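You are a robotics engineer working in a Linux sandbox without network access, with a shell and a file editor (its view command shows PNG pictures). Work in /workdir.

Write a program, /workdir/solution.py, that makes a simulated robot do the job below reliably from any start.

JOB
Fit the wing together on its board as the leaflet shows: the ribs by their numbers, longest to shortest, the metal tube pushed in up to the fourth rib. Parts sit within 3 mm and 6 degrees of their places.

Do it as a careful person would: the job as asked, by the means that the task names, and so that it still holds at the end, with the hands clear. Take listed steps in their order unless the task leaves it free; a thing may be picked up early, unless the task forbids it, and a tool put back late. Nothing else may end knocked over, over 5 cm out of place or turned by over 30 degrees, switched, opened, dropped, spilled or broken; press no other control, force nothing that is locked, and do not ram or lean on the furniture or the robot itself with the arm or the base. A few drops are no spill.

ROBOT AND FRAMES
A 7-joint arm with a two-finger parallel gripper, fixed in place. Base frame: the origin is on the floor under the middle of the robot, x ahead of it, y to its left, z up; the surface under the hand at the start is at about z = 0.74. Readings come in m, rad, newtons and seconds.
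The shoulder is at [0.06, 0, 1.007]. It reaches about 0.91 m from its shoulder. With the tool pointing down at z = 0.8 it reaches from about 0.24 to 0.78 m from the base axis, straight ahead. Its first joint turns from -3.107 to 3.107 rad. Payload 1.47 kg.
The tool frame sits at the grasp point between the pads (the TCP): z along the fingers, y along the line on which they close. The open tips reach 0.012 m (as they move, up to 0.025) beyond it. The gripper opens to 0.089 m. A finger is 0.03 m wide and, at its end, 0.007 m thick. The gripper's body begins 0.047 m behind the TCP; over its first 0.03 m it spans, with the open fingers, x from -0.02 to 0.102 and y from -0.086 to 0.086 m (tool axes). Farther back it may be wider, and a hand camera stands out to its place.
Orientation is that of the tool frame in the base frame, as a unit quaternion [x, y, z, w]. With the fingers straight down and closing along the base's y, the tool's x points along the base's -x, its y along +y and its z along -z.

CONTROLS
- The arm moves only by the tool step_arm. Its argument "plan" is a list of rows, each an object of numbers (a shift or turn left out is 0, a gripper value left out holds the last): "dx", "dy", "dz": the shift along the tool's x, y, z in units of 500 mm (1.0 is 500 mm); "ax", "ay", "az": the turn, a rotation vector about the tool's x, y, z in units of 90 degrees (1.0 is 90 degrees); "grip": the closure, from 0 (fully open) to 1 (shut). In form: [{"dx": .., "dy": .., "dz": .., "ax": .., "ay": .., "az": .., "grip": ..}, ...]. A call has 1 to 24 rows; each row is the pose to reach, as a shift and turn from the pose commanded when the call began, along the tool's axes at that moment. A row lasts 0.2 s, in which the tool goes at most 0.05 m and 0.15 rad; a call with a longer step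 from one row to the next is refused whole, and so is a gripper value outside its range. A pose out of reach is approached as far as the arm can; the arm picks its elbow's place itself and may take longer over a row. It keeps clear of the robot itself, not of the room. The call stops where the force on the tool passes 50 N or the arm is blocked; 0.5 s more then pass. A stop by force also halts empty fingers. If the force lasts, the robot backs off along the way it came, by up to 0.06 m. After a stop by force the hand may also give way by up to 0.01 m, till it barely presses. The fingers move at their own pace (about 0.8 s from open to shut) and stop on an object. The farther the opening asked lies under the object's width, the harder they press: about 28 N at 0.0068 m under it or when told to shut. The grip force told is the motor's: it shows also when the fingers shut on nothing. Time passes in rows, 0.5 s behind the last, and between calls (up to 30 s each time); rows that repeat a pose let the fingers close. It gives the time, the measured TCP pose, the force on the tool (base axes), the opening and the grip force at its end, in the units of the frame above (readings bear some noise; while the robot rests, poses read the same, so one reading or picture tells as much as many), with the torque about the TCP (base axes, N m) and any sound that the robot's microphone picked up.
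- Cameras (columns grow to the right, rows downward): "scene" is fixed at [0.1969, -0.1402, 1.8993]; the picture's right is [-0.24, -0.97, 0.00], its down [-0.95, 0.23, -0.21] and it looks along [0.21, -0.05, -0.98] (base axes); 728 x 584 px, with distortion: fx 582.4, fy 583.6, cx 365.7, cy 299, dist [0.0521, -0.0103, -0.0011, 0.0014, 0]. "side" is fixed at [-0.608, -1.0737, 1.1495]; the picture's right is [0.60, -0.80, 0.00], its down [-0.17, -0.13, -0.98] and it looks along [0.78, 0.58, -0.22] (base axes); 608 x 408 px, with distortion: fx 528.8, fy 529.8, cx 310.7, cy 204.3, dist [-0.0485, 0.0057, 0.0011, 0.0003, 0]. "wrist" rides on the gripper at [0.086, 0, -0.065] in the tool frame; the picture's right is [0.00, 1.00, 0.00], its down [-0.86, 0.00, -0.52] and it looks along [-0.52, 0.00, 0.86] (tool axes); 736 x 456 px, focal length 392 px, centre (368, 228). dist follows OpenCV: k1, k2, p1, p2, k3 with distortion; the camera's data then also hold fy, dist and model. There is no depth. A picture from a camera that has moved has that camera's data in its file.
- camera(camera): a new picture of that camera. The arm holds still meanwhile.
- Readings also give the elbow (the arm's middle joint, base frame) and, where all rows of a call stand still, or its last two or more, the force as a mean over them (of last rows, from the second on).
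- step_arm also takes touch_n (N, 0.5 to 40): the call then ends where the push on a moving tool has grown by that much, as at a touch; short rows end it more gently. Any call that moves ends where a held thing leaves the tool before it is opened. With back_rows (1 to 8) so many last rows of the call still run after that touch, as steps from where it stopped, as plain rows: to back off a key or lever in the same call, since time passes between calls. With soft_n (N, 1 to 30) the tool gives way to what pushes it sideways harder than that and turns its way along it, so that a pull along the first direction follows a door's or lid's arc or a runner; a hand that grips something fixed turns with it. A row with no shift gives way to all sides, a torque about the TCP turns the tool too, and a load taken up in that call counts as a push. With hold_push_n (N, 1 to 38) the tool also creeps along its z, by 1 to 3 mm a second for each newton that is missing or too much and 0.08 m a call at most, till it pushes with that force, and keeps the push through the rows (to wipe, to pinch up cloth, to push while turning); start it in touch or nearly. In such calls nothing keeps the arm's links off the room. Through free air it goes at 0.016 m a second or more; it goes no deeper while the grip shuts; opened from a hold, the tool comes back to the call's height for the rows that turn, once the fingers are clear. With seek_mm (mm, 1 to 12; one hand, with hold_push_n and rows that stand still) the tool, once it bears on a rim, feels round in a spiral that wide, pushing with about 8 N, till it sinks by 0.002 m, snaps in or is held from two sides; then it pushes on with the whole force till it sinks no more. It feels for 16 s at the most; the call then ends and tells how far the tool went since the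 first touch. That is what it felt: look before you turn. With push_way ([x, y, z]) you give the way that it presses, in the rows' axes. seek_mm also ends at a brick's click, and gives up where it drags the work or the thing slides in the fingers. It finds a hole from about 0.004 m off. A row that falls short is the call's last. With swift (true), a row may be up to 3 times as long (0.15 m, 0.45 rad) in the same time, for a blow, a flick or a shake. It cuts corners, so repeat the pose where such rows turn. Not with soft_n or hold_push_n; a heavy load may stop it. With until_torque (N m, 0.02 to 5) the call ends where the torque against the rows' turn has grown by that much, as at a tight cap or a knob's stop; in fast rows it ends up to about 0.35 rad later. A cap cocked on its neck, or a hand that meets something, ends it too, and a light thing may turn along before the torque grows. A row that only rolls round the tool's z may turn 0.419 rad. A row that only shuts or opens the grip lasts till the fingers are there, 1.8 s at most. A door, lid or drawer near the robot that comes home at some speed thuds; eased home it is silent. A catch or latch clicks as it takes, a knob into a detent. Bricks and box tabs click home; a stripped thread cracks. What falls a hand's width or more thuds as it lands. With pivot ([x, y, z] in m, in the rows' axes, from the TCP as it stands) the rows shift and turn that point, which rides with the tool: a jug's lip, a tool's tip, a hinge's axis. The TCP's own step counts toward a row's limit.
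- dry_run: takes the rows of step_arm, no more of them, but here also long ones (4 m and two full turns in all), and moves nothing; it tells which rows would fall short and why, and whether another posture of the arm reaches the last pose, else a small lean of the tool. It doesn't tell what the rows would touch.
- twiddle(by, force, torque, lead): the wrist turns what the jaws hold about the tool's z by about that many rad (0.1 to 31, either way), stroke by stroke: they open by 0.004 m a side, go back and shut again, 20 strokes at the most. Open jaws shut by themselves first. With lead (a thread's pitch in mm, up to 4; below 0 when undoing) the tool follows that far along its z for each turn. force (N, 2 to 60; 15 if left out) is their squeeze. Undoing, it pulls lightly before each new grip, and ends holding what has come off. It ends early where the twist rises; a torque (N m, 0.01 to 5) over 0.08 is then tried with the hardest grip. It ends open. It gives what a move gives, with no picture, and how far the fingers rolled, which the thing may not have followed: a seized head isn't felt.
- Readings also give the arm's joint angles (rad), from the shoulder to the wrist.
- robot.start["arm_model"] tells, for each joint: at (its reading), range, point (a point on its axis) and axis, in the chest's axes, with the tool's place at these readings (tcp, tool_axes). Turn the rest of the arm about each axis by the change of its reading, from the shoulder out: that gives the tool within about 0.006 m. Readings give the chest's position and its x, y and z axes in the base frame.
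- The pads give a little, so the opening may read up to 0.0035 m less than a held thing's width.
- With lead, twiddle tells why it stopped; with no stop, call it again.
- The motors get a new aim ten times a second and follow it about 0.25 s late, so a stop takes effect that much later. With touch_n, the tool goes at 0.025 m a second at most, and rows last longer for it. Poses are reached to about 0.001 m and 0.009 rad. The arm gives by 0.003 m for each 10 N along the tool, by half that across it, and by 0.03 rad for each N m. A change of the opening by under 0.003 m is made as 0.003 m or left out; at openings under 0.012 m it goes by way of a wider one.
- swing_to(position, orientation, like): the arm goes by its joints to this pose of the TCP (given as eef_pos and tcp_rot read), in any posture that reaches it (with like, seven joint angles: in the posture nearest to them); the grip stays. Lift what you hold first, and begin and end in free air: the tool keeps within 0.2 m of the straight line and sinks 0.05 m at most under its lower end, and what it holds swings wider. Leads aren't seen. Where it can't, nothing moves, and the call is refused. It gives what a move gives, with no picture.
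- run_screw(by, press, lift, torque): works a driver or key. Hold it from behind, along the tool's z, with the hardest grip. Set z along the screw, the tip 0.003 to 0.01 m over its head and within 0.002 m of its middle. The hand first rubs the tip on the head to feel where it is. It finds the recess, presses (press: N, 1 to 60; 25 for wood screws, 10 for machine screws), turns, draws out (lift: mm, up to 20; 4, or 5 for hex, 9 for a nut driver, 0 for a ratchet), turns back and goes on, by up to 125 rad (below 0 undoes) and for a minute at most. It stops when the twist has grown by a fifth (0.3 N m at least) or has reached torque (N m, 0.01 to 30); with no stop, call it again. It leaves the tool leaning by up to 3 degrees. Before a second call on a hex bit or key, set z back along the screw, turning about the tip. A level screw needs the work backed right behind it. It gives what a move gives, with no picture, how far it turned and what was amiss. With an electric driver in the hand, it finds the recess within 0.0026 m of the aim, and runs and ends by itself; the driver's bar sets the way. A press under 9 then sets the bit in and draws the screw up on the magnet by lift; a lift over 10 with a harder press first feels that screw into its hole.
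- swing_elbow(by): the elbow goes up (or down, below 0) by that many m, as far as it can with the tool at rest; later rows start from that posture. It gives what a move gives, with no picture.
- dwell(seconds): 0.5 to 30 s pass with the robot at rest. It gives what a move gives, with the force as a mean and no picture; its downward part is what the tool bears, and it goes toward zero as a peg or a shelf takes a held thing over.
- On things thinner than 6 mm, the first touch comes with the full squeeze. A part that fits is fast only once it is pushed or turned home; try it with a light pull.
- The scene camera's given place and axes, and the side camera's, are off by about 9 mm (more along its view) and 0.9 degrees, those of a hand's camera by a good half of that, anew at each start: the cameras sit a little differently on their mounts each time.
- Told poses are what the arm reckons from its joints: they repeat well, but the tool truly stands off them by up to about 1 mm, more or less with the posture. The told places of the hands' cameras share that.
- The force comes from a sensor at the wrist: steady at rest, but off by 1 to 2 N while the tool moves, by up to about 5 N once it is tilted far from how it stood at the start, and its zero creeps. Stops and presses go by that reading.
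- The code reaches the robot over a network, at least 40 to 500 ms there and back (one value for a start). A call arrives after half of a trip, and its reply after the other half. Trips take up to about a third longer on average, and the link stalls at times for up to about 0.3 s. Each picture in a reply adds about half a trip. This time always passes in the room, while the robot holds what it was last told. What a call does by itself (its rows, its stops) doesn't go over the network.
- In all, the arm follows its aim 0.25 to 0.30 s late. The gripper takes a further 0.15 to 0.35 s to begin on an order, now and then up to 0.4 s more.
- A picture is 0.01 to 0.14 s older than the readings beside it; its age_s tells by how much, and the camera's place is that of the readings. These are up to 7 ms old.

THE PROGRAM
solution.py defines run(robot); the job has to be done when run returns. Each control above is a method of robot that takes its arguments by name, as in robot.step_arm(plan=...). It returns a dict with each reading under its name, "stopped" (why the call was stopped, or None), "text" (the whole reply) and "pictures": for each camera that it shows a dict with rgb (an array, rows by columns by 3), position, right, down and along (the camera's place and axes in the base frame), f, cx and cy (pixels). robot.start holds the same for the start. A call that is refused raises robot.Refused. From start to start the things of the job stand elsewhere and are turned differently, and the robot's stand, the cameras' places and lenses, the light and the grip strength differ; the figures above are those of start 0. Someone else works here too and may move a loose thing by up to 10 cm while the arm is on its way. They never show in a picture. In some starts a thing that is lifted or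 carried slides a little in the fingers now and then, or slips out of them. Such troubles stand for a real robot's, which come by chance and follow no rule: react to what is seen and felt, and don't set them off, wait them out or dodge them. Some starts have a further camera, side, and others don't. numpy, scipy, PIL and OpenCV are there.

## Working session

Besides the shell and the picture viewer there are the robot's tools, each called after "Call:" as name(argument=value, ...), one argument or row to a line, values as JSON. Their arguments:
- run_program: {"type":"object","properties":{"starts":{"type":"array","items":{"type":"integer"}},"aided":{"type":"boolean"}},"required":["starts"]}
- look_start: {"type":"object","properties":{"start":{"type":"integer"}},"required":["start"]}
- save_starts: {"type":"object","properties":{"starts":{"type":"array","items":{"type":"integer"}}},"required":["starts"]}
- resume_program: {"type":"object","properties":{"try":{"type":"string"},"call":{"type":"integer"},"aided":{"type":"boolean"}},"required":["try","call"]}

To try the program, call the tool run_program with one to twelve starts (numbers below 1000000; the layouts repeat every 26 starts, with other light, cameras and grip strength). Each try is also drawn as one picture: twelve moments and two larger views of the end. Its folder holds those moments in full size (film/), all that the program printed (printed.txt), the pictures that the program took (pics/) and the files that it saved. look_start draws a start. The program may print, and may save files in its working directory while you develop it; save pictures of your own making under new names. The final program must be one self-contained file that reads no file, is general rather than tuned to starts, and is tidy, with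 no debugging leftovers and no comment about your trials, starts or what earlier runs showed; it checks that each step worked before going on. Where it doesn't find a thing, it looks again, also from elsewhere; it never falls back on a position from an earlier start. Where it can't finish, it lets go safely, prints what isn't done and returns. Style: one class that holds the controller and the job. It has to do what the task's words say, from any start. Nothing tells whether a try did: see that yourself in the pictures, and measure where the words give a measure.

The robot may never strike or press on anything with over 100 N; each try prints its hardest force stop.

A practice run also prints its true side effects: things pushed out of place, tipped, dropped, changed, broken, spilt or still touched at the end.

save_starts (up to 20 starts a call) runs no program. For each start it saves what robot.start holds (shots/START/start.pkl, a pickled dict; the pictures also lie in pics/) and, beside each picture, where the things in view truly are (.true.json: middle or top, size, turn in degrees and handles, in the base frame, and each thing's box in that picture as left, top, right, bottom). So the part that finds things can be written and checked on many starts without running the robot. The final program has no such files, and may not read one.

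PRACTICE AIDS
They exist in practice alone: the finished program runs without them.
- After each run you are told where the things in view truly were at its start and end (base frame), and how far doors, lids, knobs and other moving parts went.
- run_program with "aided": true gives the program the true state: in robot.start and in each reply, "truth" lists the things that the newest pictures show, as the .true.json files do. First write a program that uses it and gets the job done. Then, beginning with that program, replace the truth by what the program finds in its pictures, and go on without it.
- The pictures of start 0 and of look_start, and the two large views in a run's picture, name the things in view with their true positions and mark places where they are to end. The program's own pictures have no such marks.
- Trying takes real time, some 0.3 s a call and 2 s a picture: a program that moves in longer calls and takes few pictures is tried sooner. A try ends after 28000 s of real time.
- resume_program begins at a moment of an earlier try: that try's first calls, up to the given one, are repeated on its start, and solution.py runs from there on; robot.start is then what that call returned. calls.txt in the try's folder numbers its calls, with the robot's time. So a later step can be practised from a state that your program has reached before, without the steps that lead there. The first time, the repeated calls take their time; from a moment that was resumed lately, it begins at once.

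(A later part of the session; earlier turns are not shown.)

```bash
cd /workdir && ls && wc -l src/* && cat src/d_robot.py
```

```text
base.py
build.sh
cal.py
cal_006_start11.npy
cal_006_start11.pkl
cal_007_start0.npy
cal_007_start0.pkl
geo.py
lay.py
layouts.pkl
lg.py
mkresume.py
off.py
off2.py
pics
rect.py
runs
sheet.py
shots
solution.py
src
src_v1
src_v2
start0
t1.py
t10.py
t11.py
t12.py
t13.py
t14.py
t15.py
t16.py
t17.py
t18.py
t19.py
t2.py
t20.py
t21.py
t22.py
t23.py
t24.py
t25.py
t3.py
t4.py
t5.py
t6.py
t7.py
t8.py
t9.py
v
  294 src/a_geometry.py
  245 src/b_vision.py
  210 src/c_find.py
  578 src/d_robot.py
   92 src/x_dev.py
   96 src/y_phys.py
   59 src/y_survey.py
 1574 total


# ---------------------------------------------------------------- the job

def require(condition, trouble):
    if not condition:
        raise RuntimeError(trouble)


class WingBuilder:
    """Moves the arm, looks through the hand's camera and fits the parts."""

    def __init__(self, robot):
        self.robot = robot
        self.reply = robot.start
        self.aim = self.measured()
        self.parts = make_parts()
        self.blocks = jig_blocks(self.parts)
        self.jig = joined(self.blocks)
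        self.lines = plan_lines()
        self.sheet = prism([(-210, -117.5), (210, -117.5), (210, 117.5), (-210, 117.5)], 2, -0.01, 0, 5)
        self.slab = moved(prism(box_outline(235, 20), 0, -210, 210, 50), pose(z=-20))
        self.gains = None           # white balance
        self.mount = np.eye(4)      # the camera's true pose, seen from its told pose
        self.board = None           # the board's latest pose
        self.bench = None           # the board's first pose, round which things are laid out
        self.rest_z = REST_Z        # height of the strips' rest, as the arm reckons it
        self.held = None            # pose of the part in the fingers, in the tool's frame

    # ------------------------------------------------------------ the arm

    def measured(self):
        matrix = np.eye(4)
        matrix[:3, :3] = Rotation.from_quat(self.reply['tcp_rot']).as_matrix()
        matrix[:3, 3] = np.array(self.reply['eef_pos']) * 1000
        return matrix

    def opening(self):
        return self.reply['opening'] * 1000

    def follow(self, poses, opening=None, **options):
        """Runs through the poses, one a row; returns whether the last was reached."""
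        for first in range(0, len(poses), 24):
            batch = poses[first:first + 24]
            rows = []
            for target in batch:
                step = untwist(inverse(self.aim) @ target) / ([500] * 3 + [500 * np.pi] * 3)
                rows.append(dict(zip(('dx', 'dy', 'dz', 'ax', 'ay', 'az'), map(float, step))))
                if opening is not None:
                    rows[-1]['grip'] = float(np.clip(1 - opening / FULL_OPENING, 0, 1))
            self.reply = self.robot.step_arm(plan=rows, **options)
            self.trace(batch[-1], options)  #DEV
            here = self.measured()
            if 'lies on the row' in self.reply['text']:
                self.aim = nearest_on_path([self.aim] + batch, here[:3, 3])
                return False
            if self.reply['stopped'] or 'out of reach' in self.reply['text']:
                self.aim = here
                return False
            self.aim = batch[-1]
        return True

    def move(self, *targets, opening=None, stride=45.0, **options):
        return self.follow(trail(self.aim, targets, stride), opening, **options)

    def set_opening(self, opening):
        self.follow([self.aim], opening)

    def swing(self, target):
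        """Goes by the joints into the elbow-up posture, which also makes the commanded pose known exactly."""
        bearing = bearing_of(target[:3, 3])
        like = [bearing, -0.2, 0, 2.0, 0, 1.3, wrap(bearing - heading_of(target))]
        try:
            self.reply = self.robot.swing_to(position=list(target[:3, 3] / 1000), like=list(map(float, like)),
                                             orientation=list(Rotation.from_matrix(target[:3, :3]).as_quat()))
        except self.robot.Refused as error:
            self.note('swing refused', error)  #DEV
            return False
        self.trace(target, 'swing')  #DEV
        self.aim = self.measured() if self.reply['stopped'] else target
        return not self.reply['stopped']

    def unwind(self):
        """Takes up the elbow-up posture in the free air before the shoulder."""
        self.swing(pose(*SHOULDER[:2], 1030, bearing_of(self.aim[:3, 3])) @ hand((340, 0, 0), 0))

    def hazard(self, tool, load=()):
        """A cost for a pose that strains the arm or brings hand or load near the leaflet or the arm's foot."""
        points = apply(tool, np.vstack([HAND, *load]))
        depth = 130 - np.linalg.norm(points[:, :2] - SHOULDER[:2], axis=1).min()
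        if self.bench is not None:
            u, v, z = apply(inverse(self.bench), points).T
            depth = max(depth, np.min([270 - abs(u), v - 220 - 0.25 * z, 260 - z], 0).max())
        return 3 * strain(tool) + max(0.0, depth) / 3

    def easiest(self, options):
        """Of pairs of a cost and a pose, the pose for which cost and hazard are least."""
        return min(options, key=lambda option: option[0] + self.hazard(option[1]))[1]

    def route(self, target, height, load=(), stride=45):
        """Poses up to a height and across to above the target, drawn back from the leaflet where need be."""
        start, end = (raised(tool, max(0.0, height - tool[2, 3])) for tool in (self.aim, target))
        back = np.zeros(3) if self.bench is None else -self.bench[:3, 1]
        options = []
        for first, second in product((0, 70, 140), repeat=2):
            poses = trail(self.aim, [start, shifted(start, first * back), shifted(end, second * back), end], stride)
            options.append(((first + second) / 70 + stride / 45 * sum(self.hazard(tool, load) for tool in poses), poses))
        return min(options, key=lambda option: option[0])[1]

    def travel(self, target, opening=None):
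        """Brings the empty hand to a pose; returns whether it got there."""
        if self.aim[2, 3] < 830:
            self.move(raised(self.aim, 835 - self.aim[2, 3]))
        for _ in range(2):
            poses = self.route(target, CRUISE_Z)
            if not self.follow(poses, opening):
                self.move(raised(self.aim, 40))
            if np.linalg.norm(self.aim[:3, 3] - poses[-1][:3, 3]) < 150:
                self.swing(poses[-1])
                return self.aim is target or self.move(target)
            self.unwind()
        return False

    # ------------------------------------------------------------ the camera

    def view_of(self, picture):
        if self.gains is None:
            self.gains = white_balance(picture['rgb'])
        gains = np.ones(3, np.float32) if self.gains is None else self.gains
        view = make_view(picture, self.measured()[:3, 3], self.opening(), gains)
        view.camera = view.camera @ self.mount
        view.seen = inverse(view.camera)
        view.free = view.board = view.clear = unhidden(view, self.mount)
        if self.board is not None:
            view.board = paint(view, self.sheet, view.seen @ self.board)
            slab, margin = paint(view, self.slab, view.seen @ self.board), np.ones((5, 5), np.uint8)
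            view.clear = view.free & (cv2.dilate(slab, margin) <= cv2.erode(view.board, margin))
        return view

    def photo(self):
        self.reply = self.robot.dwell(seconds=0.5)
        picture = self.robot.camera(camera='wrist')['pictures']['wrist']
        self.keep(picture)  #DEV
        return self.view_of(picture)

    def look(self, tool, opening=FULL_OPENING):
        self.travel(tool, opening)
        return self.photo()

    def look_down(self, point, distance):
        """A view of a point from above."""
        return self.look(self.easiest([
            (2 * abs(lean - CAMERA_TILT) + abs(turn), viewpoint(point, distance, bearing_of(point) + turn, lean))
            for lean in (0.2, 0.35, CAMERA_TILT, 0.7, 0.9) for turn in (0, 0.4, -0.4)]))

    def look_across(self, part, place):
        """A view of a strip's whole length, from the side."""
        middle, distance = apply(place, (0, 0, part.height / 2)), 150 + part.length / 4
        return self.look(self.easiest([
            (cost + 0.2 * abs(wrap(heading - heading_of(self.aim))), viewpoint(middle, distance, heading, lean))
            for heading in heading_of(place) + np.array([0.5, -0.5]) * np.pi
            for cost, lean in ((0, -0.1), (0.3, 0.05), (0.8, 0.2), (1.5, 1.05))]))

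    # ------------------------------------------------------------ the board

    def board_marks(self, view, relation, reach):
        marks = line_marks(view, self.lines, relation, reach), outline_marks(view, self.jig, 'block', relation, reach)
        return [np.vstack(pair) for pair in zip(*marks)]

    def spot_board(self):
        """The board's rough pose and a view of it; looks round the table if it is not in sight."""
        if self.bench is None:
            view = self.photo()
            self.unwind()
        else:
            view = self.look_down(self.bench[:3, 3], 400)
        for bearing in (None, 0.35, -0.3, 0.9, -0.9, 0.0, 1.5, -1.5):
            if bearing is not None:
                point = apply(pose(*SHOULDER[:2], BOARD_Z, bearing), (400, 0, 0))
                view = self.look(viewpoint(point, 420, bearing, 0.3))
            rough = match_blocks(view, self.blocks)
            if rough is not None:
                view = self.look(viewpoint(rough[:3, 3], 330, heading_of(rough) + np.pi / 2, 0.3))
                rough = match_blocks(view, self.blocks)
            if rough is not None:
                return rough, view
        raise RuntimeError('the board is nowhere to be seen')

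    def find_board(self):
        """Finds the board; the first time, more views of it also tell how the camera sits on the hand."""
        first = self.bench is None
        rough, view = self.spot_board()
        views = [view]
        stations = ((-90, 190, 1, 0), (90, 170, 1, 0.1), (-110, 170, 0, 0), (110, 170, 0, 0), (120, 190, 2, 0), (-100, 170, 2, 0))
        for u, distance, turn, lean in stations if first else stations[:2]:
            tool = viewpoint(apply(rough, (u, 0, 0)), distance, heading_of(rough) + turn * np.pi / 2, lean)
            require(self.travel(tool, FULL_OPENING), 'the hand does not get round the board')
            views.append(self.photo())

        def board_at(values):
            return rough @ twist([*values[6:9], 0, 0, values[9]])

        spreads = [10, 10, 10, 15, 15, 15] if first else [0.01] * 6
        values, count = adjust(views, lambda x: [inverse(view.camera @ twist(x[:6])) @ board_at(x) for view in views],
                               self.board_marks, spreads + [10, 10, 0.3, 20], (30, 20, 12, 6, 3, 2))
        self.note('calibrated', values.round(2), count)  #DEV
        require(count > (2500 if first else 300), 'the views of the board do not agree')
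        self.mount, self.board = self.mount @ twist(values[:6]), board_at(values)
        self.bench = self.board if first else self.bench

    def board_in(self, view):
        """The board's pose as this view shows it, free of the arm's own errors; the board slides easily."""
        values, count = adjust([view], lambda x: [view.seen @ self.board @ twist(x)], self.board_marks,
                               [1, 1, 0.2, 0.5, 0.5, 2], (6, 3, 2))
        board = self.board @ twist(values)
        count += len(outline_marks(view, self.sheet, 'sheet', view.seen @ board, 2)[0])
        self.note('board', values.round(2), count)  #DEV
        if count < 25:
            self.board = None
            raise RuntimeError('the board is not where it was')
        if count > 200:
            self.board = self.board @ twist(values * [1, 1, 0, 0, 0, 1])
        return board

    # ------------------------------------------------------------ finding the parts

    def locate(self, part):
        """Looks over the table until the part is found; returns the posture in which it lies."""
        side = -1 if part.kind in ('rib', 'tip') else 1
        points = [apply(self.bench, (side * u, v, -20))
                  for u, v in ((425, 20), (0, 60), (-425, 20), (620, 160), (560, -140), (380, 260), (-600, 120))]
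        if part.last_seen is not None:
            points.insert(0, np.r_[part.last_seen, TABLE_Z])
        for point in points:
            wide = self.look_down(point, 430)
            if part.kind == 'rib':
                self.survey_rack(wide)
            if part.pose is not None:
                return part
            found = (self.survey if part.last_seen is None and part.kind != 'rib' else self.search)(part, wide)
            if found:
                return found
        raise RuntimeError('it is nowhere to be seen')

    def surfaces(self, place):
        """The heights at which a part may lie at this place."""
        u, v, _ = apply(inverse(self.board), place[:3, 3])
        return [BOARD_Z] if abs(u) < 210 and abs(v) < 118 else [self.rest_z, self.rest_z + TABLE_Z - REST_Z]

    def guess(self, part, postures, wide):
        """Rough poses of the things in a wide view that may be the part, the likeliest first."""
        sizes = {(104, 24) if part.kind == 'tip' else (part.length, 22 if posture.width > 20 else min(posture.width, 6))
                 for posture in postures[:1 if part.kind == 'rib' else 4]}
        layer, bars, guesses = materials(wide)['rib' if len(postures) > 1 and part.kind == 'spar' else part.kind], [], []
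        taken = [(self.board @ other.place, other.length) for other in self.parts if other.fitted]
        for size in sorted(sizes, reverse=True):
            bars += [bar for bar in find_bars(wide, layer, *size, 756, 0.35)
                     if not any(overlap(bar, *other, 14) for other in taken + [(other, size[0]) for other in bars])]
        for bar in bars[:8]:
            scores = []
            for posture in postures:
                place, _ = fit(posture, raised(bar, -3 - posture.height / 2), [wide], [6, 4, 3, 0.1, 15, 20])
                score = likeness(wide, layer, posture.shape, place)
                scores.append(score + (score > 0.4 and right_wood(posture, wide, place)))
            if max(scores) > 0.4:
                guesses.append((max(scores), bar))
        self.note('guesses', [(round(float(score), 2), bar[:2, 3].round()) for score, bar in guesses])  #DEV
        return [bar for _, bar in sorted(guesses, key=lambda guess: -guess[0])]

    def close_look(self, part, bar):
        return self.look_down(bar[:3, 3], 220) if part.kind == 'tip' else self.look_across(part, raised(bar, -7))

    def survey(self, part, wide):
        """Looks closely at each thing that may be the part, lying as it was laid out; returns it, or None."""
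        for bar in self.guess(part, [part], wide):
            close, surfaces = self.close_look(part, bar), self.surfaces(bar)
            place = measure(part, bar, [wide, close], surfaces[-1:] if part.kind == 'tip' else surfaces)
< truncated lines 337-372 >
...   if not rib.fitted:
                    rib.pose = place

    # ------------------------------------------------------------ taking a part

    def plan_grip(self, part):
        """The tool's pose in the part's frame, and its pose for taking it, that are easiest at both ends."""
        on_table = part.pose[2, 3] < RACK_Z - 1.5 and part.kind != 'rib'
        rolls = (0, 0.05, 0.1) + ((0.2, 0.3) if on_table or part.kind == 'tube' else ())
        if part.width > 20:
            rolls = (0,)
        leans = (0, 0.17, 0.35, 0.5, 0.65) if part.kind == 'rib' else (0, 0.17, -0.15, 0.35, -0.3)
        ways = (0, np.pi) if part.kind in ('carbon', 'tube') else (0,)
        target, options = self.board @ part.place, []
        for spot, turn, lean in product(part.spots, (0, np.pi), leans):
            corner = 15 * abs(np.sin(lean))
            tips = max(part.tips, corner - 3) if part.kind == 'tube' else part.tips + corner - (corner > 5) * (part.tips > 3) * 2
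            grip = hand((spot, 0, tips), turn, lean) @ pose(z=-fingertip(part.width))
            cost = abs(spot - part.spots[0]) / 150 + 4 * abs(lean) + (lean < 0) + self.hazard(target @ grip)
            cost += 1.5 * (part.kind == 'rib' and turn > 0) + 0.5 * (40 < abs(spot) < 86 and not on_table)
            for way, roll, sign in product(ways, rolls, (1, -1)):
                place = part.pose @ pose(yaw=way)
                tool = place @ pose(z=max(tips, 0) + 3 * roll) @ pose(roll=sign * roll) @ pose(z=-max(tips, 0)) @ grip
                near = sum(np.linalg.norm(tool[:2, 3] - point) < 20 for point in part.blocked)
                options.append((cost + 12 * roll + 3 * near + self.hazard(tool), grip, tool, place))
        cost, grip, tool, part.pose = min(options, key=lambda option: option[0])
        self.note('grip', round(cost, 2), show(grip), show(tool))  #DEV
        return grip, inverse(part.pose) @ tool

    def holding(self, part):
        return self.reply['grasp_force'] > 10 and -3 < self.opening() - part.width < 1.5

    def pick(self, part):
        """Checks the part's pose from just above it, grips it and lifts it."""
        grip, reach = self.plan_grip(part)
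        point = apply(part.pose, (0 if part.kind == 'rib' else grip[0, 3], 0, part.height))
        view = self.look(aimed(part.pose @ reach, point, 160), part.width + 10)
        ends = 3 if part.kind in ('rib', 'tip') else 0.01
        place, count = fit(part, part.pose, [view], [ends, 3, ends / 2, 0.01, 0.01, 20])
        self.note('hover', untwist(inverse(part.pose) @ place).round(1), count, round(likeness(view, materials(view)['rib' if part.kind == 'edge' else part.kind], part.shape, place), 2))  #DEV
        part.pose = None
        require(count >= 15, 'it is no longer where it was seen')
        tool = place @ reach
        require(self.move(raised(tool, 28)), 'the hand did not get to it')
        self.move(tool, stride=4, touch_n=5)
        short = self.measured()[2, 3] - tool[2, 3]
        if short < 3:
            self.set_opening(0)
        if short >= 3 or not self.holding(part):
            part.blocked.append(tool[:2, 3])
            raise RuntimeError('the fingers did not get round it')
        slip = untwist(reach @ inverse(self.measured()) @ place)
        self.held = inverse(grip) @ twist(slip * [1, 0, 1, 0, 1, 0])
        self.move(raised(self.aim, 30), stride=8)
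        require(self.holding(part), 'it slipped out of the fingers')

    def stand_up(self, fallen, part):
        """Points the hand upward and lets a fallen part tip over onto the lower pad; returns the posture then held."""
        if abs(inverse(self.held)[0, 3] - fallen.spots[0]) > 12:
            return fallen
        side, bearing = np.sign(fallen.roll - part.roll), bearing_of(self.board[:3, 3])
        start = pose(*SHOULDER[:2], 880, bearing) @ pose(280, yaw=side * np.pi / 2)
        self.carry(fallen, start)

        def tilt(degrees):
            return self.follow([start @ pose(z=272, roll=-side * angle) @ pose(z=-272) @ inverse(self.held)
                                for angle in np.radians(degrees)])

        require(tilt(np.arange(6, 97, 6)), 'it could not be stood up')
        balance = 90 + np.degrees(np.arctan2(fallen.height, fallen.width))
        for peak in (balance + 3, balance + 6):
            self.set_opening(np.hypot(fallen.width, fallen.height) + 3)
            tilt(96 + (peak - 96) * np.array([0.3, 0.6, 0.85, 1, 1, 1, 0.7, 0.3, 0]))
            self.set_opening(0)
            self.photo()  #DEV
            self.note('tipped', round(peak), round(self.opening(), 1))  #DEV
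            if not self.holding(fallen):
                break
        tilt(np.arange(90, -1, -6))
        if not self.holding(part):
            return fallen
        self.held = self.held @ pose(z=fallen.height)
        return part

    # ------------------------------------------------------------ fitting a part

    def carry(self, part, place):
        """Brings the part that is held to a pose, gently and close over the work."""
        tool = place @ inverse(self.held)
        load = [apply(self.held, np.outer(np.linspace(-0.5, 0.5, 7), (part.length, 0, 0)))]
        height = BOARD_Z + (24 if part.kind in ('spar', 'edge') else 35) + tool[2, 3] - place[2, 3]
        poses = self.route(tool, height, load, 24)
        arrived = self.follow(poses + path(poses[-1], tool, 20))
        require(self.holding(part), 'it slipped out of the fingers')
        require(arrived, 'the hand did not get to the board')

    def sight(self, part):
        """Measures the board and the held part in one picture; returns the tool's pose that fits the part."""
        view = self.photo()
        require(self.holding(part), 'it slipped out of the fingers')
        board = self.board_in(view)
        ends = 2 if part.kind in ('rib', 'tip') else 0.01
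        place, count = fit(part, view.tool @ self.held, [view], [ends, 0.5, 0.01, 0.01, 0.01, 3])
        self.note('in hand', untwist(inverse(view.tool @ self.held) @ place).round(2), count)  #DEV
        self.held = inverse(view.tool) @ place
        return board @ part.place @ inverse(self.held)

    def lower(self, tool):
        """Goes down from above a pose until something is touched; returns by how much the hand stays above it."""
        self.move(raised(self.aim, max(0.0, tool[2, 3] + 17 - self.aim[2, 3])), raised(tool, 17), stride=10)
        self.move(raised(tool, -3), stride=1.5, touch_n=5)
        self.note('lowered', untwist(inverse(tool) @ self.measured()).round(1))  #DEV
        return self.measured()[2, 3] - tool[2, 3]

    def seat(self, part, feel):
        """Sets the held part into its place; with feel, tries along its length where it stays high."""
        self.carry(part, raised(self.board @ part.place, 24))
        tool = self.sight(part)
        along = (self.board @ part.place)[:3, 0]
        enough = {'rib': 4.5, 'carbon': 6, 'tip': 12.5}.get(part.kind, 1.6 + max(0, -part.tips))
        heights = {}
        for shift in (0, 1.2, -1.2, 2.6, -2.6):
            heights[shift] = self.lower(shifted(tool, shift * along))
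            require(self.holding(part), 'it slipped out of the fingers')
            if heights[shift] < enough or not feel:
                break
        else:
            self.lower(shifted(tool, min(heights, key=lambda shift: heights[shift] + 0.3 * abs(shift)) * along))
        self.let_go()

    def lay_down(self, fallen):
        """Sets a strip that stands on edge down aslant between the spars, so that it falls onto its underside."""
        side = np.sign(fallen.roll)
        place = self.board @ pose(-5, 16, 2, yaw=np.pi * (side > 0), roll=-0.5 * side)
        self.carry(fallen, raised(place, 24))
        self.lower(place @ inverse(self.held))
        self.set_opening(fallen.width + 12)
        self.move(self.aim @ pose(z=-40), stride=5)
        self.held = None

    def let_go(self):
        self.set_opening(np.clip(self.opening() + 8, 12, FULL_OPENING))
        self.held = None
        self.move(raised(self.aim, 45), stride=12)

    def press(self, part, point):
        """Pushes the part down with the shut fingers; returns by how much its top then stands too high."""
        top = self.board @ part.place @ pose(*point)
        tool = self.easiest([(0.1 * abs(wrap(heading_of(top) + turn - heading_of(self.aim))),
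                              top @ hand((0, 0, fingertip(0)), turn)) for turn in (0, np.pi)])
        self.follow(self.route(raised(tool, 30), tool[2, 3] + 30), 0)
        self.set_opening(0)
        self.move(raised(tool, 15))
        self.move(raised(tool, -3), stride=1.5, touch_n=8)
        height = self.measured()[2, 3] - tool[2, 3]
        self.note('pressed', round(height, 1))  #DEV
        self.move(raised(tool, 45), stride=12)
        return height

    def thread(self, part):
        """Feeds the held tube through the ribs' holes as far as the fingers can go, slowly where it meets a rib."""
        def tool_at(back):
            return self.board @ part.place @ pose(-back, side, up + 0.4) @ inverse(self.held)

        last = 64 + inverse(self.held)[0, 3]
        legs = [(face + step, stride) for face in (132, 88, 44) for step, stride in ((4, 2.5), (-5, 0.5))]
        legs = [leg for leg in legs if leg[0] > last] + [(last, 0.7)]
        self.carry(part, self.board @ part.place @ pose(-140, 0, 15))
        for side, up in ((0, 0), (0, 1.4), (0, -1.4), (1.2, 0.7), (-1.2, 0.7), (1.2, -0.7), (-1.2, -0.7), (0, 2.8), (0, -2.8)):
            self.move(tool_at(140), stride=6)
            all(self.move(tool_at(back), stride=stride, touch_n=2) for back, stride in legs)
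            self.note('poked', side, up, apply(inverse(self.board @ part.place), (self.measured() @ self.held)[:3, 3]).round(1))  #DEV
            require(self.holding(part), 'it slipped out of the fingers')
            if np.linalg.norm((self.measured() - tool_at(last))[:3, 3]) < 4:
                return self.let_go()
            self.move(tool_at(140), stride=5)
        raise RuntimeError('it does not go through the holes')

    def push_home(self, part, force):
        """Pushes the tube in with the shut fingers; returns whether it comes to a stop where it should."""
        self.board_in(self.look_down((self.board @ part.place)[:3, 3], 240))
        end = self.board @ part.place @ pose(-part.length / 2 - 15, 0, -3)
        tool = self.easiest([(0.1 * abs(wrap(heading_of(end) + turn - heading_of(self.aim))),
                              end @ hand((0, 0, fingertip(0)), turn)) for turn in (0, np.pi)])
        along = end[:3, 0]
        self.travel(raised(shifted(tool, -62 * along), 30), 0)
        self.set_opening(0)
        self.move(shifted(tool, -62 * along), stride=4, touch_n=4)
        if self.move(shifted(tool, -4 * along), stride=2.5, touch_n=force):
            self.move(shifted(tool, 4 * along), stride=0.4, touch_n=force)
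        short = (tool[:3, 3] - self.measured()[:3, 3]) @ along
        self.note('pushed', round(short, 1))  #DEV
        self.move(shifted(self.aim, -6 * along))
        self.move(raised(self.aim, 50), stride=12)
        return abs(short) < 2.2

    def inspect(self, part):
        """Whether a picture shows the part in its place."""
        home = self.board @ part.place
        if part.length > 300:
            view = self.look_across(part, home)
        elif part.kind == 'rib':
            view = self.look(self.easiest([(0.5 * turn, viewpoint(apply(home, (0, -70, 10)), 170, heading_of(home) + turn, 0.1))
                                           for turn in (0, np.pi)]))
        else:
            view = self.look_down(home[:3, 3], 200)
        home = self.board_in(view) @ part.place
        if part.kind == 'tip':
            guesses, spreads = [home], [3, 3, 1, 0.01, 0.01, 20]
        elif part.kind == 'carbon':
            guesses, spreads = [home], [3, 0.3, 3, 0.01, 20, 3]
        else:
            guesses, spreads = [home, home @ pose(yaw=np.pi)][:1 + (part.kind == 'spar')], [0.05, 0.3, 3, 0.01, 20, 3]
        place, count = max((fit(part, guess, [view], spreads) for guess in guesses), key=lambda option: option[1])
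        error = np.linalg.norm(apply(place, part.body.corners) - apply(home, part.body.corners), axis=1).max()
        self.note('inspected', part.name, untwist(inverse(home) @ place).round(1), count, round(error, 1))  #DEV
        return count > 40 and error < 2.2 and (part.kind != 'carbon' or ends_show(view, part, place))

    def install(self, part):
        """One attempt at a part, from finding it to checking it in its place."""
        found = self.locate(part) if part.pose is None else part
        self.pick(found)
        if part.kind == 'tube':
            self.thread(part)
            require(any(self.push_home(part, force) for force in (2, 3, 5)), 'it did not go home')
            return
        if found is not part and part.name == 'trailing edge':
            self.lay_down(self.stand_up(found, part.fallen[0]) if found.width > 20 else found)
            raise RuntimeError('it had fallen over and is laid down again')
        held = self.stand_up(found, part) if found is not part and part.kind in ('spar', 'rib') else found
        self.seat(held, feel=found is part)
        require(held is part, 'it still lies on its side')
        if part.kind == 'tip':
            self.press(part, (8, -3, part.height))
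        require(self.inspect(part), 'it does not sit in its place')

    # ------------------------------------------------------------ the whole job

    def free_hand(self):
        """Lets go after a trouble; a part that is still held is first set down."""
        if self.held is not None and self.reply['grasp_force'] > 10 and self.opening() > 2:
            self.move(raised(self.aim, TABLE_Z + 20 - self.aim[2, 3]), stride=3, touch_n=4)
        self.let_go()

    def work(self):
        try:
            for part in self.parts:
                for _ in range(ATTEMPTS):
                    self.note('=====', part.name)  #DEV
                    try:
                        if self.board is None:
                            self.find_board()
                        self.install(part)
                        part.fitted = True
                        break
                    except RuntimeError as trouble:
                        print(f'{part.name}: {trouble}')
                        self.trouble(part, trouble)  #DEV
                        part.last_seen = self.aim[:2, 3]
                        self.free_hand()
                require(part.fitted, f'the {part.name} could not be fitted')
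        except (RuntimeError, self.robot.Refused) as trouble:
            print(f'Stopped: {trouble}.')
        self.move(raised(self.aim, max(0.0, 950 - self.aim[2, 3])), opening=FULL_OPENING)
        missing = [part.name for part in self.parts if not part.fitted]
        print('Not done: ' + ', '.join(missing) if missing else 'The wing is assembled.')
```

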